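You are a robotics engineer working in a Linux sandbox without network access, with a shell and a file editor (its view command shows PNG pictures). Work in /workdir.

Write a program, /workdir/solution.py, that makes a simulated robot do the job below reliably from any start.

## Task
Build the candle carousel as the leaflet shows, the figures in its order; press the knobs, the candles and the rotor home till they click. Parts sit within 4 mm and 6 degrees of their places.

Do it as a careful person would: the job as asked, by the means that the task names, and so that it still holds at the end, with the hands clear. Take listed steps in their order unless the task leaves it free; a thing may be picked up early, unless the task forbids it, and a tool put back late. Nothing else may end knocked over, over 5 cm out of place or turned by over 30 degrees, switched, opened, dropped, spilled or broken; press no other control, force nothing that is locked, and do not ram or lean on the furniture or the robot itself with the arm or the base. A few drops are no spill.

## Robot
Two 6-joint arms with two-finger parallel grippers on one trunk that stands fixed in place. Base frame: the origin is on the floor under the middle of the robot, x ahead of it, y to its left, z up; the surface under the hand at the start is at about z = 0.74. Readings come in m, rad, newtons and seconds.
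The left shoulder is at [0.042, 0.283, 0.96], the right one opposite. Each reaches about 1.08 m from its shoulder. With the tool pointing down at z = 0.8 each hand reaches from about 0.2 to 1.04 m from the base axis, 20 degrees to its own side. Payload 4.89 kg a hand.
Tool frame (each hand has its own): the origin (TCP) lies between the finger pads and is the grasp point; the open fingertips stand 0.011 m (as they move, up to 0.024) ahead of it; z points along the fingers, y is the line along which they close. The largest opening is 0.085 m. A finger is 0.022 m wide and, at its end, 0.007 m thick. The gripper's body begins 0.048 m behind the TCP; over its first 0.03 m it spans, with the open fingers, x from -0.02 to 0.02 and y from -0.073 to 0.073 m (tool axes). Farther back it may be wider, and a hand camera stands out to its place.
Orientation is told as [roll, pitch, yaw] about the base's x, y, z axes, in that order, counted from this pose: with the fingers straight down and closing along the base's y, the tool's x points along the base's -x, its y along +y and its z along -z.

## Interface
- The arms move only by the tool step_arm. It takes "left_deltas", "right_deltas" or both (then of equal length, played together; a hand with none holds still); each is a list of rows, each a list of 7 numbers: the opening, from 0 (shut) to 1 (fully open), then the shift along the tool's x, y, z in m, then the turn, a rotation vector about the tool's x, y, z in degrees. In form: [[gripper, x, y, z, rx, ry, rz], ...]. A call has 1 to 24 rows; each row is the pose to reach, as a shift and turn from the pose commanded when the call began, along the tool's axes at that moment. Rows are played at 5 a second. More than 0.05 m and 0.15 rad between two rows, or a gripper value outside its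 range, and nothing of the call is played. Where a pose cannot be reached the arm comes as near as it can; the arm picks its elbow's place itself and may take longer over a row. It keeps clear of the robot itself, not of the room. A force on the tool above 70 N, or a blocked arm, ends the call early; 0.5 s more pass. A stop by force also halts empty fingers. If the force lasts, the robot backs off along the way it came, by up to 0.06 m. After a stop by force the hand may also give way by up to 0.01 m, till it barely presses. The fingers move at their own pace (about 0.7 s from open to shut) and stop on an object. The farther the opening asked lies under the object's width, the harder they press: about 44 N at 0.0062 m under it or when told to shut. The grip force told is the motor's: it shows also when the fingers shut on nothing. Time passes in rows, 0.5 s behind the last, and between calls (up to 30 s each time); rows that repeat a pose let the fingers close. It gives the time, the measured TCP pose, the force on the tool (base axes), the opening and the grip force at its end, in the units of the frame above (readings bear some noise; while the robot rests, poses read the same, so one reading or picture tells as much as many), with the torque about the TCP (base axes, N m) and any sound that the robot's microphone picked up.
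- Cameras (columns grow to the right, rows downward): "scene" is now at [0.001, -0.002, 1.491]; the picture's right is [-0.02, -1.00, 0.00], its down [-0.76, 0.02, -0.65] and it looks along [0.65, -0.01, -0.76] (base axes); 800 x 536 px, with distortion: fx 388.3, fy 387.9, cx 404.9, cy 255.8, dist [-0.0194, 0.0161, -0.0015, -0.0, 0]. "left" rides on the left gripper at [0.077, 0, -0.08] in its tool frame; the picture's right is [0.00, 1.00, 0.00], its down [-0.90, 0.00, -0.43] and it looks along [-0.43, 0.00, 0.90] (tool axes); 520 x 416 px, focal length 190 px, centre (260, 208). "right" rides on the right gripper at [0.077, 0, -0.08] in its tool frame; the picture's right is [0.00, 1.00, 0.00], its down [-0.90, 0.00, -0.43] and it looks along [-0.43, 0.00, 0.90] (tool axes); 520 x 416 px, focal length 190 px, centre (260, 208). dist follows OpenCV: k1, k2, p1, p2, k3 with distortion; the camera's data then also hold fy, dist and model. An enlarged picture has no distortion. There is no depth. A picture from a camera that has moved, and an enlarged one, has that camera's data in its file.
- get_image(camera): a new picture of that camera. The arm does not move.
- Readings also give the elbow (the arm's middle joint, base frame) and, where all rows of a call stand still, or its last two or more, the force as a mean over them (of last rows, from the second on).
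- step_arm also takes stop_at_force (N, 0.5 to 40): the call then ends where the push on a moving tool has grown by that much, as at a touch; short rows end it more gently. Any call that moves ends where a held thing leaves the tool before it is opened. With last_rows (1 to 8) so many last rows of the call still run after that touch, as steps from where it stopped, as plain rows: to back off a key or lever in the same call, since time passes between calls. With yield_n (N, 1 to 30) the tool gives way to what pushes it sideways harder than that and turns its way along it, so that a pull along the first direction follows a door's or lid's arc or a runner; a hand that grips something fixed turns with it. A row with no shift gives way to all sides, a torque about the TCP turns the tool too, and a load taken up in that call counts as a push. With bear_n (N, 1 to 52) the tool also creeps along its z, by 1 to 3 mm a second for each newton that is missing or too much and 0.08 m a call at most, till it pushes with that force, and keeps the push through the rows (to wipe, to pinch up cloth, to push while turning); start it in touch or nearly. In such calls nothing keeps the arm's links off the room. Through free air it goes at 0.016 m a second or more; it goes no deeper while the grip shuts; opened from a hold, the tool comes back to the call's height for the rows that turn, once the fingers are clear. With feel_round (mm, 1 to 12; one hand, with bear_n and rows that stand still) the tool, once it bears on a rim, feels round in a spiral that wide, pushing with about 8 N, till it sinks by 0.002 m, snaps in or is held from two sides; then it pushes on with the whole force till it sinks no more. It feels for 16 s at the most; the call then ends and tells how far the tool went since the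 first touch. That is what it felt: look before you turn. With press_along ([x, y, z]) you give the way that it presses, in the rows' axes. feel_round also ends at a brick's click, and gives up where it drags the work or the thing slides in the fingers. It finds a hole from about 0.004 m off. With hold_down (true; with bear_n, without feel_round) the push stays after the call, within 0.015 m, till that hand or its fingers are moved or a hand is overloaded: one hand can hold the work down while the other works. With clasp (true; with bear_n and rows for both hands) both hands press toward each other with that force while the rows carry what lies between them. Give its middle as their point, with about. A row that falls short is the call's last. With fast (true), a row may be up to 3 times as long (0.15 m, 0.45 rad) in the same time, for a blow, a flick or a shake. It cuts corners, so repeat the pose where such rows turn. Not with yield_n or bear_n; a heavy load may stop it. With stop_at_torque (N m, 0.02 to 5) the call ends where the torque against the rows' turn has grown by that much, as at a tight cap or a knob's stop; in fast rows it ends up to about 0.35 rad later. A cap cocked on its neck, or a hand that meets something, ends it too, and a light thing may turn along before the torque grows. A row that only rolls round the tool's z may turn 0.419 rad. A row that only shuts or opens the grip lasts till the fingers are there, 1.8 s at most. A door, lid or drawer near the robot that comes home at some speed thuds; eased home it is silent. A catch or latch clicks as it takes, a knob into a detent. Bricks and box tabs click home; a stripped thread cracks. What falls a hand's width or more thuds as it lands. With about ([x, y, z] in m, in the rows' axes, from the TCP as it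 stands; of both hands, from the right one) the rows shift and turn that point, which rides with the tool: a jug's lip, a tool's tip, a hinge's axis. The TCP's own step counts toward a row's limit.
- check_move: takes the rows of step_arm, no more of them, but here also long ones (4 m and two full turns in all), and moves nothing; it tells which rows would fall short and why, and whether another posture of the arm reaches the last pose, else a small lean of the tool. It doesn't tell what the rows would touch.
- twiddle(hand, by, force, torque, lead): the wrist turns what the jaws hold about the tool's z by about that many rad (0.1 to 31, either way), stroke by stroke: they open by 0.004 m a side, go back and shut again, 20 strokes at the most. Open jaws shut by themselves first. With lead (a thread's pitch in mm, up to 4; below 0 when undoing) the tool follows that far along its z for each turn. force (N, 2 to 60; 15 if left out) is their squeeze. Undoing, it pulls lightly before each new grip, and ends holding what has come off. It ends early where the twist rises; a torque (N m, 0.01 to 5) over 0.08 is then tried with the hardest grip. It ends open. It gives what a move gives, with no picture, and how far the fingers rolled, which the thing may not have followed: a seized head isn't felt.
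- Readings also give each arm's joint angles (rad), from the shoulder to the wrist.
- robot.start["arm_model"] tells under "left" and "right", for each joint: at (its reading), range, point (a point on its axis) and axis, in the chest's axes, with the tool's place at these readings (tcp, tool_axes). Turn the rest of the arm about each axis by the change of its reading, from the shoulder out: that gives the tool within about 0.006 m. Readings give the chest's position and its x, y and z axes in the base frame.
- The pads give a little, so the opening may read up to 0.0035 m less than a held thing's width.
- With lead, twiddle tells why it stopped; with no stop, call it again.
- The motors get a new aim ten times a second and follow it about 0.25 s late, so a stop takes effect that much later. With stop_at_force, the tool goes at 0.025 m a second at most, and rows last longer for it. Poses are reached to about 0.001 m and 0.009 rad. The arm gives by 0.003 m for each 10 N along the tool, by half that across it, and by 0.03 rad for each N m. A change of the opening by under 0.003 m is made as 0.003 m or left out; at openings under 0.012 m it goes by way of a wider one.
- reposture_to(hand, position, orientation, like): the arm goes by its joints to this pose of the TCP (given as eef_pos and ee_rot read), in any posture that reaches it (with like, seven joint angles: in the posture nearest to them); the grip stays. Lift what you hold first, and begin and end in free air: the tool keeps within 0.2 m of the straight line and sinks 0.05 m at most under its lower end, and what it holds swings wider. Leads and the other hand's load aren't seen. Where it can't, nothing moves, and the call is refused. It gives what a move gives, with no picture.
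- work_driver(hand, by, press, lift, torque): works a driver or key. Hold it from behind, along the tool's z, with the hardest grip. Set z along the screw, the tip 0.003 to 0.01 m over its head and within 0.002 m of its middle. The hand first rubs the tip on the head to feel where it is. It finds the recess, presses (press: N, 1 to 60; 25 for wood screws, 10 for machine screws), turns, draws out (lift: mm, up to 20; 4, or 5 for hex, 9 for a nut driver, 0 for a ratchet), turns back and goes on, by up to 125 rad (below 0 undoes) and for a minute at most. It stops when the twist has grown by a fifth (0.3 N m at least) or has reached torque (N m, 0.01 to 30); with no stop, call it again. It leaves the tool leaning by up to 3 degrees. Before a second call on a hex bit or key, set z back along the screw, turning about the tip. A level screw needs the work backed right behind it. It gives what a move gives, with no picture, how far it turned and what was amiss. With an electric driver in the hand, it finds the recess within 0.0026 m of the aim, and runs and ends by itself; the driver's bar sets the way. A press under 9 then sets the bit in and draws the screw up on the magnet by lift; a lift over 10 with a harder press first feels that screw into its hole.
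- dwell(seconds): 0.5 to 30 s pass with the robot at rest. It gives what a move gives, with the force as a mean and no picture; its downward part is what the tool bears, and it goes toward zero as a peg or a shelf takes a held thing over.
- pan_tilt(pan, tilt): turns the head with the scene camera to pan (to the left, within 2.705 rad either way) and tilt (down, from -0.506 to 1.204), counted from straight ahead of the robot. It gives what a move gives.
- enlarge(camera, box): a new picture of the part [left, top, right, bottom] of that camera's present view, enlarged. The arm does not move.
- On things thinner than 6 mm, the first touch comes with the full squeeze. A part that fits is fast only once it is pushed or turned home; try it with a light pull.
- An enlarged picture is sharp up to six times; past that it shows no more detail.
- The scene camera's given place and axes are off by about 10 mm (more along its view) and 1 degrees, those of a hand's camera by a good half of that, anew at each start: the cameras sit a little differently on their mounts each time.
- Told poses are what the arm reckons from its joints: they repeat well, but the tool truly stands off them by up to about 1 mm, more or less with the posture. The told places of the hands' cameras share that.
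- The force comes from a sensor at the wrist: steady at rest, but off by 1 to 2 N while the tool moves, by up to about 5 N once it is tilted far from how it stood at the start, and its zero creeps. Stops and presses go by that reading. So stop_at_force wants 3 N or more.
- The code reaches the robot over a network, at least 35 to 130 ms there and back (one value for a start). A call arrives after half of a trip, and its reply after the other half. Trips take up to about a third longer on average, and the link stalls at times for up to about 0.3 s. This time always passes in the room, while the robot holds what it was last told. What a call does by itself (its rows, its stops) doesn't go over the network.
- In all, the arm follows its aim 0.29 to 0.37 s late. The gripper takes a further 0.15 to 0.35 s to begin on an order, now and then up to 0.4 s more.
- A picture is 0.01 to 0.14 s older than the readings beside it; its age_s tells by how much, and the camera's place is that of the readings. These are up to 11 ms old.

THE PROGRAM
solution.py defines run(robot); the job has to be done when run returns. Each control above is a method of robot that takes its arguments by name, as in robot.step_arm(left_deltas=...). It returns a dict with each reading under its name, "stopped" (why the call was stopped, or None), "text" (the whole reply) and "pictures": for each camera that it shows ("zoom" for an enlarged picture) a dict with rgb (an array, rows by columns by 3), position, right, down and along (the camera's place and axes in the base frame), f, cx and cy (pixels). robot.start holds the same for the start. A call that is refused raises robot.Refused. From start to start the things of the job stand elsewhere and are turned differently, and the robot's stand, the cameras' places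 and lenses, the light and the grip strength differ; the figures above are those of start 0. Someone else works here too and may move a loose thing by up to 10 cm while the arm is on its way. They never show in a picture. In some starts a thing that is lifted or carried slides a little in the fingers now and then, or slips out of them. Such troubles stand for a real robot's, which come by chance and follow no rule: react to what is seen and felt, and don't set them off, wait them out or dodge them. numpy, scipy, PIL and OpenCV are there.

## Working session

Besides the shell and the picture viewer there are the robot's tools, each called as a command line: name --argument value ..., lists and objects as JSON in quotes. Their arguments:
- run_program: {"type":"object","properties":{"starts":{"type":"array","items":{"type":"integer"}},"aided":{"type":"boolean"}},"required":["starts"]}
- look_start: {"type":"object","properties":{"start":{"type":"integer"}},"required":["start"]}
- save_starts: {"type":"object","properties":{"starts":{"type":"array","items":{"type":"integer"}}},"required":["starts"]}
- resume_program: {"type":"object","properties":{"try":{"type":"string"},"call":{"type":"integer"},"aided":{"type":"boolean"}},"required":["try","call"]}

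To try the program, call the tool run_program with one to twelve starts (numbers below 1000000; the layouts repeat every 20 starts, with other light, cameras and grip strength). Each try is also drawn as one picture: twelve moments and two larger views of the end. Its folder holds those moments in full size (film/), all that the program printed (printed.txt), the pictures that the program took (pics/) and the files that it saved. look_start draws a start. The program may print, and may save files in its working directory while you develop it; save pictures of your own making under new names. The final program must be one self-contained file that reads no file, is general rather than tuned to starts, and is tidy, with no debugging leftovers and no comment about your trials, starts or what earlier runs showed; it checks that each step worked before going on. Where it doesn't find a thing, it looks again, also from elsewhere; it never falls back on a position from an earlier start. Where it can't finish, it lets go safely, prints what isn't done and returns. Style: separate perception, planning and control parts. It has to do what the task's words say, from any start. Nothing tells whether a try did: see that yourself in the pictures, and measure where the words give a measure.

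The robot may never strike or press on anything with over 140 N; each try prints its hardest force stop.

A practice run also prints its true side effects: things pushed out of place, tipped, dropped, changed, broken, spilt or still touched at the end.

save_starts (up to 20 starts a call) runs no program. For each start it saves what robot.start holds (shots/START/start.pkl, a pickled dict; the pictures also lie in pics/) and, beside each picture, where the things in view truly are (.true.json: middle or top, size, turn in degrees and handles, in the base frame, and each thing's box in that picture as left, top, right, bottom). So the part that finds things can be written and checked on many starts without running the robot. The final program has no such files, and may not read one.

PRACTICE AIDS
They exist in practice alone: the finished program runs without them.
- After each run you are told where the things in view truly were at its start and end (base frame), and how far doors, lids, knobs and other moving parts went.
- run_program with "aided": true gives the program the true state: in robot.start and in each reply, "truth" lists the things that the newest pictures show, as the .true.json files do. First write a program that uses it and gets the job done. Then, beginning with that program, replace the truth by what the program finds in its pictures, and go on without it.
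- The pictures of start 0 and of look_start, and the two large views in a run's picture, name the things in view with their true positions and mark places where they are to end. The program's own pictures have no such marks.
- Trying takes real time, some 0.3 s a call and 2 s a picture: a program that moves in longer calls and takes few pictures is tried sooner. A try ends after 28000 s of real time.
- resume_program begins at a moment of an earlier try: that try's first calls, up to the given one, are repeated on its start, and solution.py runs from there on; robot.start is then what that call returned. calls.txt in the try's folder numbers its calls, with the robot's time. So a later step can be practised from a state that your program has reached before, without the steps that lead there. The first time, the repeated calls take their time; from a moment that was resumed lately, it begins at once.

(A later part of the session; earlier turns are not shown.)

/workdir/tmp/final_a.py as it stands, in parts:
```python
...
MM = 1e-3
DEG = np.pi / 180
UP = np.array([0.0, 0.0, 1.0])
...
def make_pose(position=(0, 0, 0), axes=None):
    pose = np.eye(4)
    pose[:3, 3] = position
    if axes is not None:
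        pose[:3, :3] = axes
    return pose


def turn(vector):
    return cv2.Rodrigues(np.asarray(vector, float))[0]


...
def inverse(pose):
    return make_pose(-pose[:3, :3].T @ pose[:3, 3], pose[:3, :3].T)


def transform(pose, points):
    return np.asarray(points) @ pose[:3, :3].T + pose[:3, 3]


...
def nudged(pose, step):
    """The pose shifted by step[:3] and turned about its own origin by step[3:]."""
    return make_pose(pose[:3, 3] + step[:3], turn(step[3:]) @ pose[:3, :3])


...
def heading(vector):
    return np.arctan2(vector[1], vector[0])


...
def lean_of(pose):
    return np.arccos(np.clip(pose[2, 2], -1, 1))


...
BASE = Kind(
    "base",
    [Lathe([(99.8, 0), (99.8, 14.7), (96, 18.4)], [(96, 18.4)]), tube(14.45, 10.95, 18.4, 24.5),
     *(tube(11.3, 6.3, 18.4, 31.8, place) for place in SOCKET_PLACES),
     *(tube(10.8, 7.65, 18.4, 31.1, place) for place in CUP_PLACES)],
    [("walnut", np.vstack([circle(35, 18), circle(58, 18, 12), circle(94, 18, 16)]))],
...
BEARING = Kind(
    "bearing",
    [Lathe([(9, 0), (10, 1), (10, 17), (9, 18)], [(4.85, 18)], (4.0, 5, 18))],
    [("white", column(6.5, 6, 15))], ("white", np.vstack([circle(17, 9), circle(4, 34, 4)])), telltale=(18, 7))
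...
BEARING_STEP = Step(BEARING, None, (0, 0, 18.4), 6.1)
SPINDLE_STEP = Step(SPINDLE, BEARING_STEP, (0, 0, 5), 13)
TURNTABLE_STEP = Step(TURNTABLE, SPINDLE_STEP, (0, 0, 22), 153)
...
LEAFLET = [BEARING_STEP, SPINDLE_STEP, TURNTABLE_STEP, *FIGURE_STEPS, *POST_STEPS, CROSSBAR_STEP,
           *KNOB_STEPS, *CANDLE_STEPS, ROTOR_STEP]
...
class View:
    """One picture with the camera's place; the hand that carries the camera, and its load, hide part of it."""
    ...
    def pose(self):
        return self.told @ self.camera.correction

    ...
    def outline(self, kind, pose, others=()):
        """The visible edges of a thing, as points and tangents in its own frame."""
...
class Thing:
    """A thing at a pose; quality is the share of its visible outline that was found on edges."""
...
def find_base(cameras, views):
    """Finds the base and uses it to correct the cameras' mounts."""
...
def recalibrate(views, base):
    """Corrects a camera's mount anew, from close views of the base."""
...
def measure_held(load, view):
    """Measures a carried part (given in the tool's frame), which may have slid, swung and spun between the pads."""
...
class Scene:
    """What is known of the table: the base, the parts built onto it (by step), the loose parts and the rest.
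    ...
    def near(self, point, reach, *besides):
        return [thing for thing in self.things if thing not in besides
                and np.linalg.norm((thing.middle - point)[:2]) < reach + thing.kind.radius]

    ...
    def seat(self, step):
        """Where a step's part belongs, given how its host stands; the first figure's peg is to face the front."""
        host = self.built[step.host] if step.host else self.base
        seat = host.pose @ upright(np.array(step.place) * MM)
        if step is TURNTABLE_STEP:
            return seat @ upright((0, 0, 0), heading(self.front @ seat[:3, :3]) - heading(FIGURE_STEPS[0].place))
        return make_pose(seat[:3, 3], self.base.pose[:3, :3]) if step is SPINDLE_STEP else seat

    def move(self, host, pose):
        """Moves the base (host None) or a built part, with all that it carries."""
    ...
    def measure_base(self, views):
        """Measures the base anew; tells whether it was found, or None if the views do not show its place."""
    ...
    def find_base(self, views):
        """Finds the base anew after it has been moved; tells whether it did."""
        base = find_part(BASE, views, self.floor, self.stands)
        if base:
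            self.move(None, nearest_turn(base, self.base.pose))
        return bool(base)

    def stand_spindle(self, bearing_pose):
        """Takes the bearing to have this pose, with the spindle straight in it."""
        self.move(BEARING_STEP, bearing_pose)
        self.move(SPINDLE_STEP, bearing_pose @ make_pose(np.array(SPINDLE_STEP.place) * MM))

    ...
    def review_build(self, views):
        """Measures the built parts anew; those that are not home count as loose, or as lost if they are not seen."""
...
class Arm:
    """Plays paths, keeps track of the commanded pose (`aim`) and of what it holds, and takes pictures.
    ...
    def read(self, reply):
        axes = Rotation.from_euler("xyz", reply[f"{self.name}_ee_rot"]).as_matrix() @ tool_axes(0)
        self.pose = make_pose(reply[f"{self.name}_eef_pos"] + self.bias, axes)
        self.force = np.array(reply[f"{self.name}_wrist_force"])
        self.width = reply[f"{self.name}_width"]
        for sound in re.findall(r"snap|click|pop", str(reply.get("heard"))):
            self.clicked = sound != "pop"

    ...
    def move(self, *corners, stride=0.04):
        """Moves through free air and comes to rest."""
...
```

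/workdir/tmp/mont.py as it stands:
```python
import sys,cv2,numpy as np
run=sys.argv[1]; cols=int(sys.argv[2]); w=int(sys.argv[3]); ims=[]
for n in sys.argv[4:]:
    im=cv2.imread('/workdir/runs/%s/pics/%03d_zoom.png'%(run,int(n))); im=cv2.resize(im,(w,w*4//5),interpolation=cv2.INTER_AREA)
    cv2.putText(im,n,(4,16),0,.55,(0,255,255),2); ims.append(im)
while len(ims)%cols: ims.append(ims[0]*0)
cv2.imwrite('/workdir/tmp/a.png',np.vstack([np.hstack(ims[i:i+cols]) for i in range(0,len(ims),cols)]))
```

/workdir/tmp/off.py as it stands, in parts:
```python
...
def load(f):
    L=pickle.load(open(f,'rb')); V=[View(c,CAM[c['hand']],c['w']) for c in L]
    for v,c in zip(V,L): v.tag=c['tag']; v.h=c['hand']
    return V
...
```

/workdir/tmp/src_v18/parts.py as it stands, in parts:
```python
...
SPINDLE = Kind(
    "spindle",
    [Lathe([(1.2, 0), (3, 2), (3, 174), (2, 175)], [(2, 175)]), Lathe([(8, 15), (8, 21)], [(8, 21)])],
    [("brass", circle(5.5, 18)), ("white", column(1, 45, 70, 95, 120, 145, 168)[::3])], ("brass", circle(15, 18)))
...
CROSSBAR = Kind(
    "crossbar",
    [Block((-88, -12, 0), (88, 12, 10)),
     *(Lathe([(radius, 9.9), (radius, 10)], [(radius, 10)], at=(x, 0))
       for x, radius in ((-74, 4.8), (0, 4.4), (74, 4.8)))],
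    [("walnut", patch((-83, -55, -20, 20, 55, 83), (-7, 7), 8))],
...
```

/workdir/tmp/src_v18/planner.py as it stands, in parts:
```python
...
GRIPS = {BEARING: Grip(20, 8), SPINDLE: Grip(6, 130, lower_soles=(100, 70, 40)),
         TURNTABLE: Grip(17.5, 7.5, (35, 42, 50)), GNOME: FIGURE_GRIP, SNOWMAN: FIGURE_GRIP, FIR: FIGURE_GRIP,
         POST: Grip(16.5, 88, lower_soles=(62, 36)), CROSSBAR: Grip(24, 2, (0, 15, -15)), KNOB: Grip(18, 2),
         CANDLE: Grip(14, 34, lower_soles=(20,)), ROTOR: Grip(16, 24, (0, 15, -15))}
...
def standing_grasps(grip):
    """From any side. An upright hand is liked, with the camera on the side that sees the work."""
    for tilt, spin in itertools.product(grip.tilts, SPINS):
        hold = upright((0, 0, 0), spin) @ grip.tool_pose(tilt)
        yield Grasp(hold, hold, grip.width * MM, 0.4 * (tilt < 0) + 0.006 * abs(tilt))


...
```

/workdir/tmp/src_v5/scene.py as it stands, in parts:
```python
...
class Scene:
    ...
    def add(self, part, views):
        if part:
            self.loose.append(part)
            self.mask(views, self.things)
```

```bash
cd /workdir && cat src/vision.py | sed -n 1,312p
```

```text
from leaflet import *
# ======================================================================================
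# Perception, part 1: views, and fitting a known shape to the edges in them.
# ======================================================================================

SHAPE_DOUBT = 0.3 * MM
MOUNT_DOUBT = (0.006, 0.006, 0.01, 0.012, 0.012, 0.012)


class Camera:
    """A hand camera: its told mount, the correction found for it, and how it sees the table's colour."""

    def __init__(self, picture, tool):
        self.mount = inverse(tool) @ told_pose(picture)
        self.optics = picture["f"], picture["cx"], picture["cy"]
        self.size = picture["rgb"].shape[1::-1]
        self.correction = np.eye(4)
        self.table_tone = np.zeros(3)

    def box_around(self, tool, points, room):
        """The part of the picture that shows these points with some room (m) around them."""
        focal, cx, cy = self.optics
        local = transform(inverse(tool @ self.mount @ self.correction), points)
        depth = np.maximum(local[:, 2:], 0.02)
        pixels, pad = local[:, :2] / depth * focal + (cx, cy), focal * room / depth
        low, high = (pixels - pad).min(axis=0), (pixels + pad).max(axis=0)
        size = np.array(self.size, float)
        half = size / 2 * np.clip(((high - low) / size).max(), 1 / 6, 1)
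        centre = np.clip((low + high) / 2, half, size - half)
        return [int(round(value)) for value in (*(centre - half), *(centre + half))]


def told_pose(picture):
    left, _, right = np.linalg.svd(np.c_[picture["right"], picture["down"], picture["along"]])
    return make_pose(picture["position"], left @ right)


def tone_of(rgb):
    """Log brightness, log red / green and log green / blue."""
    logs = np.log(rgb.astype(np.float32) + 6)
    red, green, blue = logs[..., 0], logs[..., 1], logs[..., 2]
    return np.stack([logs.mean(axis=-1), red - green, green - blue], axis=-1)


def ramp(value, zero, one):
    return np.clip((value - zero) / (one - zero), 0, 1)


def lookup(image, pixels):
    """Bilinear samples of an image at an array of (column, row)."""
    flat = pixels.reshape(-1, 2).astype(np.float32)
    padded = np.zeros((-(-max(len(flat), 1) // 1024) * 1024, 2), np.float32)
    padded[:len(flat)] = flat
    samples = cv2.remap(image, padded.reshape(-1, 1024, 2), None, cv2.INTER_LINEAR, borderMode=cv2.BORDER_REPLICATE)
    return samples.reshape(len(padded), -1)[:len(flat)].reshape(pixels.shape[:-1] + image.shape[2:])


# Colours, told by their tone relative to the table top, which cancels the light and the camera's cast.
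COLOURS = {
    "red": lambda light, red, yellow: ramp(red, 0.4, 0.65),
    "green": lambda light, red, yellow: ramp(red, -0.3, -0.5),
    "white": lambda light, red, yellow: ramp(yellow, -0.06, -0.16) * ramp(red, 0.02, -0.05)
    * ramp(red, -0.45, -0.3) * ramp(light, -0.9, -0.6),
    "black": lambda light, red, yellow: ramp(light, -0.2, -0.55) * ramp(red + yellow, -0.12, -0.3)
    * ramp(red, -0.45, -0.3),
    "walnut": lambda light, red, yellow: ramp(light, -0.12, -0.32) * ramp(red - 0.5 * yellow, 0.04, 0.12)
    * ramp(red, 0.85, 0.6),
    "brass": lambda light, red, yellow: ramp(yellow, 0.2, 0.5) * ramp(red, -0.4, -0.25),
    "beech": lambda light, red, yellow: ramp(yellow, 0.04, 0.1) * ramp(yellow, 0.55, 0.4) * ramp(red, 0.02, 0.06)
    * ramp(red, 0.45, 0.3),
    "pale": lambda light, red, yellow: ramp(light, -0.1, 0.35) * ramp(yellow, -0.32, -0.22),
    "paper": lambda light, red, yellow: ndimage.binary_fill_holes((red + yellow < -0.18) & (light > -1.2)),
    "table": lambda light, red, yellow: ramp(np.abs(red), 0.13, 0.08) * ramp(np.abs(yellow), 0.17, 0.11)
    * ramp(light, -0.9, -0.6),
}


class View:
    """One picture with the camera's place; the hand that carries the camera, and its load, hide part of it."""

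    def __init__(self, picture, camera, opening, load=None):
        self.rgb, self.camera, self.told = picture["rgb"], camera, told_pose(picture)
        self.focal = picture["f"]
        self.centre = np.array([picture["cx"], picture["cy"]]) - 0.5
        self.size = np.array(self.rgb.shape[1::-1])
        self.tool = self.told @ inverse(camera.mount)
        self.screens = [([block for block, _ in hand_blocks(opening) if block not in CAMERA_BLOCKS], self.tool)]
        if load:
            self.screens.append((load.kind.solids, self.tool @ load.pose))
        self.cache = {}
        self.mask([])

    @property
    def pose(self):
        return self.told @ self.camera.correction

    def project(self, points):
        local = transform(inverse(self.pose), points)
        return local[..., :2] / np.maximum(local[..., 2:], 1e-3) * self.focal + self.centre

    def shows(self, pixels, border=2):
        return np.all((pixels > border) & (pixels < self.size - 1 - border), axis=-1)

    def mask(self, things, bare=()):
        """Takes what the hand and these things cover out of the search, but for where bare things lie on top."""
        self.masked = np.zeros(self.rgb.shape[:2], np.uint8)
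        layers = [(thing.kind.solids, thing.pose, int(thing not in bare))
                  for thing in sorted([*things, *bare], key=lambda thing: thing.middle[2])]
        for solids, frame, covered in layers + [(*screen, 1) for screen in self.screens]:
            for solid in solids:
                points = transform(frame, solid.shell)
                points = points[transform(inverse(self.pose), points)[:, 2] > 0.01]
                if len(points) > 2:
                    hull = cv2.convexHull(np.round(self.project(points)).astype(np.int32))
                    cv2.fillConvexPoly(self.masked, hull, covered)
                    cv2.polylines(self.masked, [hull], True, covered, 1 + 2 * covered)

    def pixel_size(self, point):
        return max(transform(inverse(self.pose), point)[2], 0.02) / self.focal

    def smooth(self, blur):
        blur = round(2 * blur) / 2
        if blur not in self.cache:
            self.cache[blur] = cv2.GaussianBlur(np.log(self.rgb.astype(np.float32) + 25), (0, 0), blur)
        return self.cache[blur]

    def colour(self, name):
        if name not in self.cache:
            tone = tone_of(cv2.GaussianBlur(self.rgb, (0, 0), 0.8)) - self.camera.table_tone
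            self.cache[name] = COLOURS[name](*np.moveaxis(tone, -1, 0)).astype(np.float32)
        return self.cache[name]

    def outline(self, kind, pose, others=()):
        """The visible edges of a thing, as points and tangents in its own frame."""
        place = self.pose[:3, 3]
        eye = transform(inverse(pose), place)
        spacing = max(4 * self.pixel_size(transform(pose, kind.middle)), 0.6 * MM)
        points, tangents = map(np.vstack, zip(*(solid.edges(eye, spacing) for solid in kind.solids)))
        keep = self.shows(self.project(transform(pose, points)))
        points, tangents = points[keep], tangents[keep]
        screens = [(kind.solids, pose), *self.screens, *((other.kind.solids, other.pose) for other in others)]
        for (solids, frame), margin in zip(screens, [0.15 * MM] + [-0.4 * MM] * len(screens)):
            into = inverse(frame)
            keep = ~hidden_by(solids, transform(into @ pose, points), transform(into, place), margin)
            points, tangents = points[keep], tangents[keep]
        return points, tangents

    def normals(self, points, tangents):
        run = unit(self.project(points + 0.1 * MM * tangents) - self.project(points))
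        return np.stack([run[..., 1], -run[..., 0]], axis=-1)

    def match(self, points, tangents, reach):
        """Finds an edge within `reach` pixels of each point.

        Gives how each point's image moves across its edge as the point moves, the gaps, and the contrasts.
        """
        pixels, normals = self.project(points), self.normals(points, tangents)
        offsets = np.arange(-np.ceil(2 * reach) - 3, np.ceil(2 * reach) + 4) / 2
        across = pixels[:, None] + offsets[:, None] * normals[:, None]
        along = normals[:, None, ::-1] * (1.5, -1.5)
        profile = sum(lookup(self.smooth(1.0), across + k * along) for k in (-1, 0, 1)) / 3
        slope, offsets = np.linalg.norm(profile[:, 2:] - profile[:, :-2], axis=-1), offsets[1:-1]
        peaks = (slope[:, 1:-1] >= slope[:, :-2]) & (slope[:, 1:-1] >= slope[:, 2:])
        merit = np.sqrt(slope[:, 1:-1]) * peaks * np.exp(-(offsets[1:-1] / reach) ** 2)
        rows, best = np.arange(len(points)), merit.argmax(axis=1) + 1
        before, peak, after = (slope[rows, best + k] for k in (-1, 0, 1))
        gaps = offsets[best] + 0.25 * np.clip((before - after) / np.minimum(before - 2 * peak + after, -1e-9), -2, 2)
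        return self.motion(points, normals), gaps, ramp(peak * (merit.max(axis=1) > 0), 0.012, 0.045)

    def motion(self, points, directions):
        """How fast each point's image moves in its direction as the point moves along x, y and z."""
        slant = np.sum(directions * (self.project(points) - self.centre), axis=1, keepdims=True) / self.focal
        depth = transform(inverse(self.pose), points)[:, 2:]
        return np.c_[directions, -slant] @ self.pose[:3, :3].T * self.focal / depth


@dataclass(eq=False)
class Thing:
    """A thing at a pose; quality is the share of its visible outline that was found on edges."""
    kind: Kind
    pose: np.ndarray
    quality: float = 1.0

    @property
    def middle(self):
        return transform(self.pose, self.kind.middle)

    @property
    def cloud(self):
        return transform(self.pose, self.kind.cloud)


def shifts(*vectors):
    """Ways in which a pose may be off, as rows of (shift, turn), each one standard deviation long."""
    return np.c_[np.array(vectors, float), np.zeros((len(vectors), 3))]


def turns(pose, pivot, *vectors):
    return np.c_[np.cross(vectors, pose[:3, 3] - pivot), np.array(vectors, float)]


def best_aligned(kind, poses, views, step, others=(), pull=0.0):
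    """Of nearby poses, `step` metres apart, the one whose outline lies on the most edges, with its score.

    pull: the share of its score that a pose loses for each metre that it is from the middle one.
    """
    poses = np.array(poses)
    nominal, scores = poses[len(poses) // 2], np.zeros(len(poses))
    for view in views:
        points, tangents = view.outline(kind, nominal, others)
        if len(points) < 8:
            continue
        pick = np.linspace(0, len(points) - 1, min(len(points), 220)).astype(int)
        points, tangents = points[pick], tangents[pick]
        blur = np.clip(0.45 * step / view.pixel_size(transform(nominal, kind.middle)), 1.0, 5.0)
        image = view.smooth(blur)
        for chunk in np.array_split(np.arange(len(poses)), len(poses) // 1500 + 1):
            axes = poses[chunk, :3, :3].transpose(0, 2, 1)
            world = points @ axes + poses[chunk, None, :3, 3]
            pixels, normals = view.project(world), blur * view.normals(world, tangents @ axes)
            across, along = (np.linalg.norm(lookup(image, pixels + d) - lookup(image, pixels - d), axis=-1)
                             for d in (normals, normals[..., ::-1] * (1, -1)))
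            contrast = np.maximum(across - along, 0)
            scores[chunk] += np.sum(contrast / (contrast + 0.12) * view.shows(pixels), axis=1)
    scores = (scores + 1) * (1 - pull * np.linalg.norm((poses - nominal)[:, :3] @ np.r_[kind.middle, 1], axis=1))
    return scores.max(), poses[scores.argmax()]


def edge_equations(view, pose, outline, reach):
    """Weighted least-squares rows for a shift and turn of the pose, and how many points sit on edges."""
    points, tangents = transform(pose, outline[0]), outline[1] @ pose[:3, :3].T
    doubt = SHAPE_DOUBT / view.pixel_size(points.mean(axis=0))
    reach = max(reach, 1.5 * doubt)
    motion, gaps, contrast = view.match(points, tangents, reach)
    weights = contrast / (1 + (gaps / (0.35 * reach)) ** 2) * min(1.0, 60 / len(points)) / (0.6 ** 2 + doubt ** 2)
    rows = np.c_[motion, np.cross(points - pose[:3, 3], motion)]
    return rows, gaps, weights, np.sum(contrast * ramp(np.abs(gaps) / max(1.0, 0.7 * doubt), 1.8, 1.0))


def fit(thing, views, freedom, start=None, slack=1.5 * MM, others=()):
    """Refines a thing's pose on the edges, within `freedom` of its present pose."""
    pose = thing.pose if start is None else start
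    state = np.linalg.lstsq(freedom.T, offset(thing.pose, pose), rcond=None)[0]
    for round_, share in enumerate((1, 1, 0.7, 0.5, 0.35, 0.25, 0.2, 0.2)):
        if round_ in (0, 3):
            outlines = [(view, view.outline(thing.kind, pose, others)) for view in views]
            outlines = [(view, outline) for view, outline in outlines if len(outline[0]) >= 8]
        system, pull, found = np.eye(len(state)), -state, 0.0
        for view, outline in outlines:
            reach = np.clip(share * slack / view.pixel_size(transform(pose, thing.kind.middle)), 2.0, 14.0)
            rows, gaps, weights, hits = edge_equations(view, pose, outline, reach)
            rows = rows @ freedom.T
            system, pull, found = system + rows.T * weights @ rows, pull + rows.T @ (weights * gaps), found + hits
        step = np.linalg.solve(system, pull)
        state, pose = state + step, nudged(pose, step @ freedom)
    return Thing(thing.kind, pose, found / max(sum(len(outline[0]) for _, outline in outlines), 1))


def pose_grid(pose, *sweeps):
    """Poses around one pose; each sweep is (row of shift and turn for one step, steps to either side)."""
    ranges = [np.arange(-count, count + 1) for _, count in sweeps]
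    steps = np.array(list(itertools.product(*ranges))) @ np.array([row for row, _ in sweeps])
    poses = np.tile(np.eye(4), (len(steps), 1, 1))
    poses[:, :3, :3] = Rotation.from_rotvec(steps[:, 3:]).as_matrix() @ pose[:3, :3]
    poses[:, :3, 3] = pose[:3, 3] + steps[:, :3]
    return poses


def point_equations(view, pose, points, targets):
    """Least-squares rows, gaps and weights that bring points of a thing onto given pixels."""
    points, directions = np.tile(transform(pose, points), (2, 1)), np.repeat(np.eye(2), len(points), axis=0)
    motion = view.motion(points, directions)
    gaps = np.sum((np.tile(targets, (2, 1)) - view.project(points)) * directions, axis=1)
    return np.c_[motion, np.cross(points - pose[:3, 3], motion)], gaps, np.ones(len(gaps))


def calibration_step(prior, pose, equations, base_doubt):
    """One step toward the camera mounts and the base pose that meet each (view, rows, gaps, weights)."""
    cameras = list(dict.fromkeys(view.camera for view, *_ in equations))
    doubts = np.r_[base_doubt, np.tile(MOUNT_DOUBT, len(cameras))]
    system = np.eye(len(doubts))
    pull = -np.concatenate([offset(prior, pose), *(offset(np.eye(4), each.correction) for each in cameras)]) / doubts
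    for view, rows, gaps, weights in equations:
        axes, lever = view.pose[:3, :3], pose[:3, 3] - view.pose[:3, 3]
        own = -np.c_[rows[:, :3] @ axes, (rows[:, 3:] + np.cross(lever, rows[:, :3])) @ axes]
        rows = np.hstack([rows, *(own * (each is view.camera) for each in cameras)]) * doubts
        system, pull = system + rows.T * weights @ rows, pull + rows.T @ (weights * gaps)
    steps = (np.linalg.solve(system, pull) * doubts).reshape(-1, 6)
    for camera, step in zip(cameras, steps[1:]):
        camera.correction = camera.correction @ nudged(np.eye(4), step)
    return nudged(pose, steps[0])


def calibrate(views, base, slack, base_doubt, sightings=()):
    """Finds the cameras' true mounts, with the base's pose, from views of the base from several sides.

    sightings: (view, the base where that view shows it), to start from if a mount is far off.
    """
    pose, points = base.pose, circle(70, 25) * MM
    targets = [(view, view.project(transform(seen.pose, points))) for view, seen in sightings]
    for _ in range(3 if targets else 0):
        equations = [(view, *point_equations(view, pose, points, pixels)) for view, pixels in targets]
        pose = calibration_step(base.pose, pose, equations, base_doubt)
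    for round_, share in enumerate((1, 1, 0.7, 0.5, 0.3, 0.2, 0.1, 0.1, 0.1, 0.1)):
        if round_ in (0, 4):
            outlines = [(view, view.outline(BASE, pose)) for view in views]
            outlines = [(view, outline) for view, outline in outlines if len(outline[0]) >= 40]
        reaches = [np.clip(share * slack / view.pixel_size(pose[:3, 3]), 2.0, 10.0) for view, _ in outlines]
        found = [(view, *edge_equations(view, pose, outline, reach))
                 for (view, outline), reach in zip(outlines, reaches)]
        pose = calibration_step(base.pose, pose, [each[:4] for each in found], base_doubt)
    return Thing(BASE, pose, sum(each[4] for each in found) / max(sum(len(outline[0]) for _, outline in outlines), 1))
```

```bash
cd /workdir && cat src/arm.py; grep -n "def recalibrate" -A22 src/search.py; grep -n "def find_base" -A25 src/search.py; python tmp/mont.py 057_start144 4 330 677 680 682 684 686 708 710 712 714 718; cat runs/057_start144/pics/680_zoom.json
```

```text
from planner import *
# ======================================================================================
# Control, part 1: one arm.
# ======================================================================================

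FULL_OPENING = 0.085
ROWS_PER_CALL = 24
SIDE_GIVE = 0.2 * MM
MOST_JOLTS = 3


class Trouble(Exception):
    """Something did not go as planned, so that the step has to be tried anew; `part` is a loose part to look for."""

    def __init__(self, message, part=None):
        super().__init__(message)
        self.part = part


class Slip(Trouble):
    """A part has left the fingers."""


class Arm:
    """Plays paths, keeps track of the commanded pose (`aim`) and of what it holds, and takes pictures.

    target: the pose at which it is about to take or put in a part; failed_at: the targets at which that failed;
    misses: the failures since it took its load; jolts: the calls in a row that an overload has ended.
    """

    def __init__(self, robot, name):
        self.robot, self.name = robot, name
        self.clicked, self.jolts = False, 0
        self.bias, self.sightings = np.zeros(3), [np.c_[np.zeros((3, 3)), 0.2 * np.eye(3), np.zeros(3)]]
        self.read(robot.start)
        self.aim, self.opening = self.pose, FULL_OPENING
        self.kinematics = Kinematics(robot.start["arm_model"][name], np.array(robot.start["chest position"]))
        self.camera = Camera(robot.start["pictures"][name], self.pose)
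        self.load = self.load_width = self.taken_from = None
        self.parked, self.target, self.failed_at, self.misses = False, None, [], 0

    @property
    def effort(self):
        return 0.3 * self.parked

    @property
    def carried(self):
        """The load where it is now."""
        return Thing(self.load.kind, self.pose @ self.load.pose)

    def give_up_target(self):
        if self.target is not None:
            self.failed_at.append(self.target)
        self.target = None

    def read(self, reply):
        axes = Rotation.from_euler("xyz", reply[f"{self.name}_ee_rot"]).as_matrix() @ tool_axes(0)
        self.pose = make_pose(reply[f"{self.name}_eef_pos"] + self.bias, axes)
        self.force = np.array(reply[f"{self.name}_wrist_force"])
        self.width = reply[f"{self.name}_width"]
        for sound in re.findall(r"snap|click|pop", str(reply.get("heard"))):
            self.clicked = sound != "pop"

    def deltas(self, poses):
        steps = [inverse(self.aim) @ pose for pose in poses]
        rows = [[self.opening / FULL_OPENING, *step[:3, 3], *turn_vector(step[:3, :3]) / DEG] for step in steps]
        return {f"{self.name}_deltas": np.array(rows).tolist()}

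    def play(self, poses, **options):
        """Plays one row for each pose, as far as they are within reach; tells whether all of them ran."""
        if self.jolts >= MOST_JOLTS:
            raise Trouble(f"the {self.name} arm is stuck")
        rows = self.within_reach(poses)
        for first in range(0, len(rows), ROWS_PER_CALL):
            chunk = rows[first:first + ROWS_PER_CALL]
            try:
                reply = self.robot.step_arm(**self.deltas(chunk), **options)
            except self.robot.Refused as refusal:
                raise Trouble(f"a move was refused ({refusal})") from refusal
            self.read(reply)
            felt = reply["stopped"] and "as much as was asked" in reply["stopped"]
            self.aim = self.got_to(chunk[-1]) if felt else self.pose if reply["stopped"] else chunk[-1]
            if self.load and (self.width < 0.45 * self.load_width or "left the tool" in str(reply["stopped"])):
                part, self.load = self.carried, None
                raise Slip(f"the {part.kind.name} slipped out of the fingers", part)
            self.jolts = self.jolts + 1 if reply["stopped"] and not felt else 0
            if reply["stopped"]:
                return False
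        return len(rows) == len(poses)

    def within_reach(self, poses):
        reaches = self.kinematics.reaches
        return list(itertools.takewhile(reaches, poses)) if reaches(self.aim) else poses

    def got_to(self, end):
        """The pose on the way from the aim to `end` that the tool has come to."""
        run = (end - self.aim)[:3, 3]
        return between(self.aim, end, (self.pose - self.aim)[:3, 3] @ run / max(run @ run, 1e-12))

    def move(self, *corners, stride=0.04):
        """Moves through free air and comes to rest."""
        poses = rows_along([self.aim, *corners], stride) + [corners[-1]]
        if len(self.within_reach(poses)) < len(poses):
            raise Trouble("a move is out of reach")
        arrived = self.play(poses)
        miss = np.linalg.norm((self.pose - self.aim)[:3, 3])
        self.aim = between(self.aim, self.pose, 0.25 if miss < 2 * MM else 1.0)
        if not arrived or miss > 5 * MM:
            raise Trouble("the arm did not arrive")

    def feel(self, goal, stride, force):
        """Moves straight toward a pose till something pushes back; tells whether it got there."""
        before, way = self.force, unit((goal - self.aim)[:3, 3])
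        arrived = self.play(rows_along([self.aim, goal], stride, stride / 0.1), stop_at_force=force)
        return arrived and (before - self.force) @ way < force / 2

    def steady(self, goal, point):
        """Nudges the tool so that a point that rides with it comes nearer to where the goal has it."""
        for _ in range(2):
            miss = transform(goal, point) - transform(self.pose, point)
            if np.hypot(*miss[:2]) > 0.45 * MM:
                self.play([shifted(self.aim, 0.8 * miss * (1, 1, 0.5))])

    def sink(self, way, limit):
        """Goes this far in small steps, giving way to side forces; tells whether the push stayed under `limit`."""
        before, end, along = self.force, self.pose[:3, 3] + way, unit(way)
        for _ in range(12):
            push = self.force - before
            if -push @ along > limit:
                break
            if (end - self.pose[:3, 3]) @ along < 0.7 * MM:
                return True
            side = push - (push @ along) * along
            give = side * SIDE_GIVE * (np.linalg.norm(side) > 1)
            self.play([shifted(self.aim, along * min(1.5 * MM, way @ along) + give)])
        return False

    def ease_off(self, push):
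        """Lessens a downward push till the arm gives by this much at most."""
        self.play([at_height(self.aim, max(self.aim[2, 3], self.pose[2, 3] - push))])

    def set_fingers(self, opening):
        self.opening = opening
        self.play([self.aim])

    def reconcile(self, picture):
        """The told places of camera and tool differ by the camera's mount and by a small bias; this refines both."""
        self.sightings.append(np.c_[self.pose[:3, :3], np.eye(3), picture["position"] - self.pose[:3, 3] + self.bias])
        rows = np.vstack(self.sightings)
        self.camera.mount[:3, 3], bias = np.linalg.lstsq(rows[:, :6], rows[:, 6], rcond=None)[0].reshape(2, 3)
        self.pose, self.aim = shifted(self.pose, bias - self.bias), shifted(self.aim, bias - self.bias)
        self.bias = bias

    def view(self, box, through_load=False):
        picture = self.robot.enlarge(camera=self.name, box=box)["pictures"]["zoom"]
        self.reconcile(picture)
        return View(picture, self.camera, self.width, None if through_load else self.load)

    def look_at(self, points, room, through_load=False):
        return self.view(self.camera.box_around(self.pose, points, room), through_load)
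175:def recalibrate(views, base):
176-    """Corrects a camera's mount anew, from close views of the base."""
177-    sightings = []
178-    for view in views:
179-        sweeps = [(row, 4) for row in shifts(*np.eye(3) * 3 * MM)]
180-        start = Thing(BASE, best_aligned(BASE, pose_grid(base.pose, *sweeps), [view], 3 * MM)[1])
181-        seen = fit(start, [view], np.diag([0.005] * 3 + [0.02] * 3), slack=3 * MM)
182-        if seen.quality > 0.7:
183-            sightings.append((view, seen))
184-    return calibrate(views, base, 2 * MM, CLOSE_BASE_DOUBT, sightings)
185-
186-
187-def table_top(views, floor):
188-    """A grid over the table's plane, and which of its points are on the table."""
189-    grid = table_grid(WORK_AREA + [(-0.1, -0.25), (0.1, 0.25)], 5 * MM, floor)
190-    total, count = colour_sums("table", grid, views)
191-    labels, _ = ndimage.label(ndimage.binary_opening(total > 0.6 * count + 0.1, iterations=2))
192-    bare = labels == np.bincount(labels[labels > 0]).argmax()
193-    hull = cv2.convexHull(cv2.findNonZero(bare.astype(np.uint8)))
194-    return grid, cv2.fillConvexPoly(np.zeros(bare.shape, np.uint8), hull, 1) > 0
195-
196-
197-def find_stands(views, grid, on_table, known):
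154:def find_base(cameras, views):
155-    """Finds the base and uses it to correct the cameras' mounts."""
156-    for camera in cameras:
157-        camera.table_tone = table_tone([view for view in views if view.camera is camera])
158-    for rough in candidates(BASE, False, views, TABLE_HEIGHT, 3):
159-        sightings = []
160-        for camera in cameras:
161-            own = [view for view in views if view.camera is camera]
162-            camera.correction = np.eye(4)
163-            base = Thing(BASE, aligned(BASE, rough, own, 18 * MM, turn_known=False))
164-            for slack in (12 * MM, 4 * MM):
165-                base = calibrate(own, base, slack, ROUGH_BASE_DOUBT)
166-            sightings += [(view, base) for view in own if view.shows(view.project(base.middle))]
167-        for _, seen in sightings:
168-            seen.pose = nearest_turn(seen, base.pose)
169-        base = calibrate(views, base, 3 * MM, ROUGH_BASE_DOUBT, sightings)
170-        if base.quality > 0.7:
171-            return base
172-    return None
173-
174-
175-def recalibrate(views, base):
176-    """Corrects a camera's mount anew, from close views of the base."""
177-    sightings = []
178-    for view in views:
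179-        sweeps = [(row, 4) for row in shifts(*np.eye(3) * 3 * MM)]
{"position": [0.6029, 0.0604, 1.0572], "right": [0.9394, 0.3426, -0.0002], "down": [0.2182, -0.598, 0.7712], "along": [0.2641, -0.7246, -0.6366], "f": 386.1, "cx": 262.0, "cy": 379.5, "age_s": 0.015}
```

View /workdir/tmp/a.png

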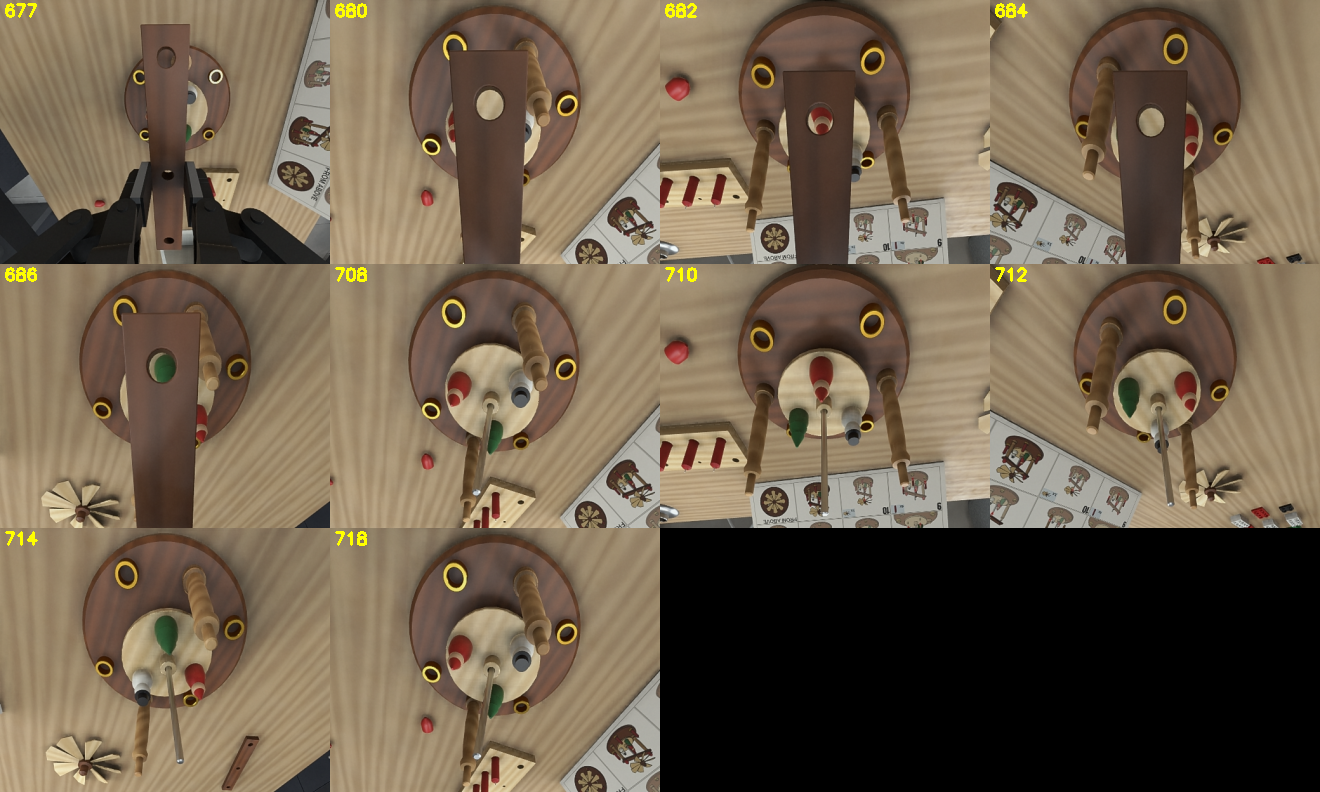

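```bash
cd /workdir && cat > tmp/re144.py <<'EOF'
import sys,json,pickle,glob,os
sys.path.insert(0,'/workdir/src')
from job import *
np.set_printoptions(precision=1,suppress=True,linewidth=200)
RUN='/workdir/runs/057_start144/pics/'
st=pickle.load(open('/workdir/shots/144/start.pkl','rb'))
class R: start=st
arms={n:Arm(R,n) for n in('left','right')}
def pic(n):
    p=json.load(open(RUN+'%03d_zoom.json'%n)); p={k:np.array(v) if isinstance(v,list) else v for k,v in p.items()}
    p['rgb']=cv2.imread(RUN+'%03d_zoom.png'%n)[...,::-1].copy(); return p
have=sorted(int(os.path.basename(f)[:3]) for f in glob.glob(RUN+'*_zoom.png'))
def views(side,lo,hi,op=.085,load=None): return [View(pic(n),arms[side].camera,op,load) for n in have if lo<=n<=hi]
if not os.path.exists('tmp/cal144.pkl'):
    sv=views('left',5,20)+views('right',25,40)
    base=find_base([a.camera for a in arms.values()],sv)
    base=recalibrate(views('right',44,54),base); base=recalibrate(views('left',63,73),base)
    pickle.dump((base.pose,{n:(a.camera.correction,a.camera.table_tone) for n,a in arms.items()}),open('tmp/cal144.pkl','wb'))
bp,c=pickle.load(open('tmp/cal144.pkl','rb'))
for n,a in arms.items(): a.camera.correction,a.camera.table_tone=c[n]
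def fresh():
    sc=Scene(Thing(BASE,bp.copy()))
    for s in LEAFLET[:8]: sc.built[s]=Thing(s.kind,sc.seat(s)); sc.checked.add(s)
    return sc
def show(sc,tag):
    print(tag,'lean sp %.1f tt %.1f be %.1f'%tuple(lean_of(sc.built[s].pose)/DEG for s in(SPINDLE_STEP,TURNTABLE_STEP,BEARING_STEP)) if TURNTABLE_STEP in sc.built else 'no tt',len(sc.built),'dir %.0f'%(heading(sc.built[SPINDLE_STEP].pose[:3,2])/DEG) if SPINDLE_STEP in sc.built else '')
EOF
grep -n "^67[0-9]\|^68[0-9]\|^70[5-9]\|^71[0-9]" runs/057_start144/calls.txt | cut -c1-130 | head -50; python - <<'EOF'
exec(open('/workdir/tmp/re144.py').read())
print(bp[:3,3]); print([n for n in have if 660<n<800])
for side in arms:
    sc=fresh(); vs=views(side,708,716)
    print(side,sc.measure_base(vs)); sc.review_build(vs); show(sc,'clear')
EOF
```

```text
670:670 948.3 s enlarge
671:671 952.3 s step_arm
672:672 952.4 s enlarge
673:673 956.4 s step_arm
674:674 956.5 s enlarge
675:675 960.5 s step_arm
676:676 960.6 s enlarge
677:677 968.3 s step_arm
678:678 970.8 s step_arm
679:679 970.9 s enlarge
680:680 972.3 s step_arm
681:681 972.4 s enlarge
682:682 973.7 s step_arm
683:683 977.0 s step_arm
684:684 978.5 s step_arm
685:685 979.9 s step_arm
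686:686 982.0 s step_arm
687:687 983.7 s step_arm
688:688 986.3 s step_arm
689:689 986.4 s enlarge
705:705 1021.5 s enlarge
706:706 1029.4 s step_arm
707:707 1032.0 s step_arm
708:708 1032.1 s enlarge
709:709 1033.4 s step_arm
710:710 1033.5 s enlarge
711:711 1034.8 s step_arm
712:712 1038.2 s step_arm
713:713 1039.5 s step_arm
714:714 1041.0 s step_arm
715:715 1043.1 s step_arm
716:716 1044.9 s step_arm
717:717 1047.5 s step_arm
718:718 1047.6 s enlarge
719:719 1051.6 s step_arm
[ 0.7 -0.1  0.7]
[662, 665, 667, 670, 671, 673, 674, 677, 680, 682, 684, 686, 688, 697, 699, 708, 710, 712, 714, 718, 720, 722, 724, 728, 730, 738, 740, 742, 744, 748, 750, 752, 755, 758, 760, 768, 770, 772, 774, 778, 780, 783, 785, 788, 790, 798]
left False
clear lean sp 5.8 tt 5.8 be 0.0 7 dir 166
right True
clear lean sp 4.8 tt 5.2 be 0.0 8 dir 164
```

```bash
cd /workdir && grep -n "CROSSBAR" src/parts.py src/planner.py | head -20; python - <<'EOF'
exec(open('/workdir/tmp/re144.py').read())
v=views('right',677,677,.02)[0]
best=[]
for g in standing_grasps(GRIPS[CROSSBAR]):
    s=measure_held(Thing(CROSSBAR,inverse(g.hold)),v); best.append((s.quality,s.pose))
    if len(best)>12: break
best.sort(key=lambda x:-x[0]); print([round(b[0],2) for b in best]); print(best[0][1][:3,3]*1000, best[0][1][:3,:3].round(2).tolist())
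pickle.dump(best[0][1],open('tmp/load144.pkl','wb'))
load=Thing(CROSSBAR,best[0][1])
for d in (0,90,164,270):
    sc=fresh(); sc.move(SPINDLE_STEP,sc.built[SPINDLE_STEP].pose@make_pose(axes=np.eye(3)))
    p=sc.built[SPINDLE_STEP].pose; ax=np.cross(UP,[np.cos(d*DEG),np.sin(d*DEG),0])*4.5*DEG
    sc.move(SPINDLE_STEP,make_pose(p[:3,3],turn(ax)@p[:3,:3]))
    vs=views('right',680,688,.02,load)
    sp=sc.built[SPINDLE_STEP]
    print(d,[len(w.outline(SPINDLE,sp.pose,sc.near(sc.base.middle,.15,sp))[0]) for w in vs],[len(w.outline(SPINDLE,sp.pose)[0]) for w in views('right',680,688,.02)])
    sc.measure_base(vs); sc.review_build(vs); show(sc,'hidden')
    vs=views('right',708,716); sc.measure_base(vs); sc.review_build(vs); show(sc,' then clear')
EOF
```

```text
src/parts.py:108:CROSSBAR = Kind(
src/planner.py:199:         POST: Grip(16.5, 88, lower_soles=(62, 36)), CROSSBAR: Grip(24, 2, (0, 15, -15)), KNOB: Grip(18, 2),
src/planner.py:312:    grip, underside, side = GRIPS[CROSSBAR], np.eye(4), np.sign(part.pose[2, 1])
src/planner.py:321:    return part.kind is CROSSBAR and abs(part.pose[2, 1]) > abs(part.pose[2, 2])
src/planner.py:330:    if part.kind is CROSSBAR:
src/planner.py:339:    if not (kind is CROSSBAR and grasp.is_endwise):
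src/planner.py:375:            if cost < np.inf and self.part.kind not in (TURNTABLE, CROSSBAR):
src/planner.py:430:        seat, period = self.scene.seat(step), {TURNTABLE: 8, CROSSBAR: 12, ROTOR: 3}.get(step.kind, 1)
src/planner.py:463:        return stood_by(list(rough_bar_grasps(part) if part.kind is CROSSBAR else prying_grasps(part)))
src/planner.py:555:CROSSBAR_DIP = 2.5 * DEG
src/planner.py:585:    foot, hole = (scene.seat(step)[:3, 3] for step in (SPINDLE_STEP, CROSSBAR_STEP))
src/planner.py:598:    if step.kind not in (TURNTABLE, CROSSBAR):
src/planner.py:607:    aslant, holes = seat[:3, :3] @ turn([0, CROSSBAR_DIP, 0]), np.c_[SOCKET_PLACES, (0, 0)] * MM
[np.float64(0.98), np.float64(0.97), np.float64(0.37), np.float64(0.35), np.float64(0.32), np.float64(0.25), np.float64(0.22), np.float64(0.21), np.float64(0.21), np.float64(0.21), np.float64(0.17), np.float64(0.15), np.float64(0.15)]
[ 1.5  0.  28.2] [[-1.0, -0.0, -0.0], [-0.0, 1.0, -0.0], [0.0, -0.0, -1.0]]
0 [0, 0, 0, 0, 0] [108, 91, 92, 109, 0]
hidden lean sp 4.5 tt 2.6 be 0.0 8 dir 0
 then clear lean sp 4.8 tt 5.2 be 0.0 8 dir 164
90 [0, 0, 0, 0, 0] [105, 105, 92, 107, 0]
hidden lean sp 4.5 tt 3.7 be 0.0 8 dir 90
 then clear lean sp 4.8 tt 5.2 be 0.0 8 dir 165
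164 [0, 0, 0, 0, 0] [107, 106, 107, 109, 0]
hidden lean sp 4.5 tt 4.9 be 0.0 8 dir 164
 then clear lean sp 4.8 tt 5.2 be 0.0 8 dir 164
270 [0, 0, 0, 0, 0] [108, 107, 106, 106, 0]
hidden lean sp 4.5 tt 4.7 be 0.0 8 dir -90
 then clear lean sp 4.8 tt 5.2 be 0.0 8 dir 164
```

```bash
cd /workdir && cat > tmp/t144.py <<'EOF'
exec(open('/workdir/tmp/re144.py').read())
load=Thing(CROSSBAR,pickle.load(open('tmp/load144.pkl','rb')))
hid=views('right',680,686,.024,load)+views('right',688,688,.024,load); clear=views('right',708,718)[:4]
print([np.round(v.told[:3,3],2) for v in hid])
sc=fresh(); sc.measure_base(clear); sc.review_build(clear); show(sc,'true'); true={s:p.pose for s,p in sc.built.items()}; b=sc.base.pose
def model():
    sc=fresh(); sc.base.pose=b
    for s,p in true.items(): sc.built[s].pose=p
    return sc
rng=np.random.default_rng(0)
for k in range(6):
    sc=model(); ld=Thing(CROSSBAR,nudged(load.pose,np.r_[rng.normal(0,.001,3),rng.normal(0,.02,3)]))
    vs=views('right',680,688,.024,ld)
    sc.measure_base(vs); sc.review_build(vs); show(sc,'hidden')
for lean in (12,20,30):
  for d in range(0,360,60):
    sc=model(); seat=sc.seat(BEARING_STEP); pivot=make_pose(transform(seat,BEARING.middle)+UP*3*MM)
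    sc.stand_spindle(pivot@make_pose(axes=turn(np.cross(UP,[np.cos(d*DEG),np.sin(d*DEG),0])*lean*DEG))@make_pose(-BEARING.middle))
    sc.review_build(clear); show(sc,'from %d %d'%(lean,d))
EOF
time python tmp/t144.py
```

```text
[array([0.6, 0.1, 1.1]), array([ 0.5, -0. ,  1. ]), array([ 0.5, -0.2,  1. ]), array([ 0.7, -0.2,  1.1]), array([0.4, 0. , 0.9])]
true lean sp 4.8 tt 5.2 be 0.0 8 dir 164
hidden lean sp 11.4 tt 4.3 be 13.0 8 dir -95
hidden lean sp 4.8 tt 5.0 be 0.0 8 dir 164
hidden lean sp 4.8 tt 5.0 be 0.0 8 dir 164
hidden lean sp 4.8 tt 4.8 be 0.0 8 dir 164
hidden lean sp 4.8 tt 4.7 be 0.0 8 dir 164
hidden lean sp 4.8 tt 4.8 be 0.0 8 dir 164
from 12 0 lean sp 12.0 tt 11.8 be 12.0 8 dir 0
from 12 60 lean sp 2.4 tt 4.6 be 12.0 8 dir 153
from 12 120 lean sp 4.8 tt 9.2 be 12.0 8 dir 162
from 12 180 lean sp 4.8 tt 9.6 be 12.0 8 dir 163
from 12 240 lean sp 3.4 tt 9.7 be 12.0 8 dir -152
from 12 300 lean sp 3.4 tt 9.6 be 12.0 8 dir -148
from 20 0 no tt 3 
from 20 60 lean sp 20.0 tt 20.3 be 20.0 8 dir 60
from 20 120 lean sp 20.0 tt 20.5 be 20.0 8 dir 120
from 20 180 lean sp 20.0 tt 12.1 be 20.0 8 dir 180
from 20 240 no tt 3 
from 20 300 lean sp 20.0 tt 19.5 be 20.0 8 dir -60
from 30 0 no tt 3 
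from 30 60 no tt 3 
from 30 120 lean sp 30.0 tt 30.5 be 30.0 8 dir 120
from 30 180 no tt 3 
from 30 240 no tt 3 
from 30 300 lean sp 25.7 tt 25.2 be 30.0 8 dir -69
real	0m15.516s
user	0m15.509s
sys	0m0.454s
```

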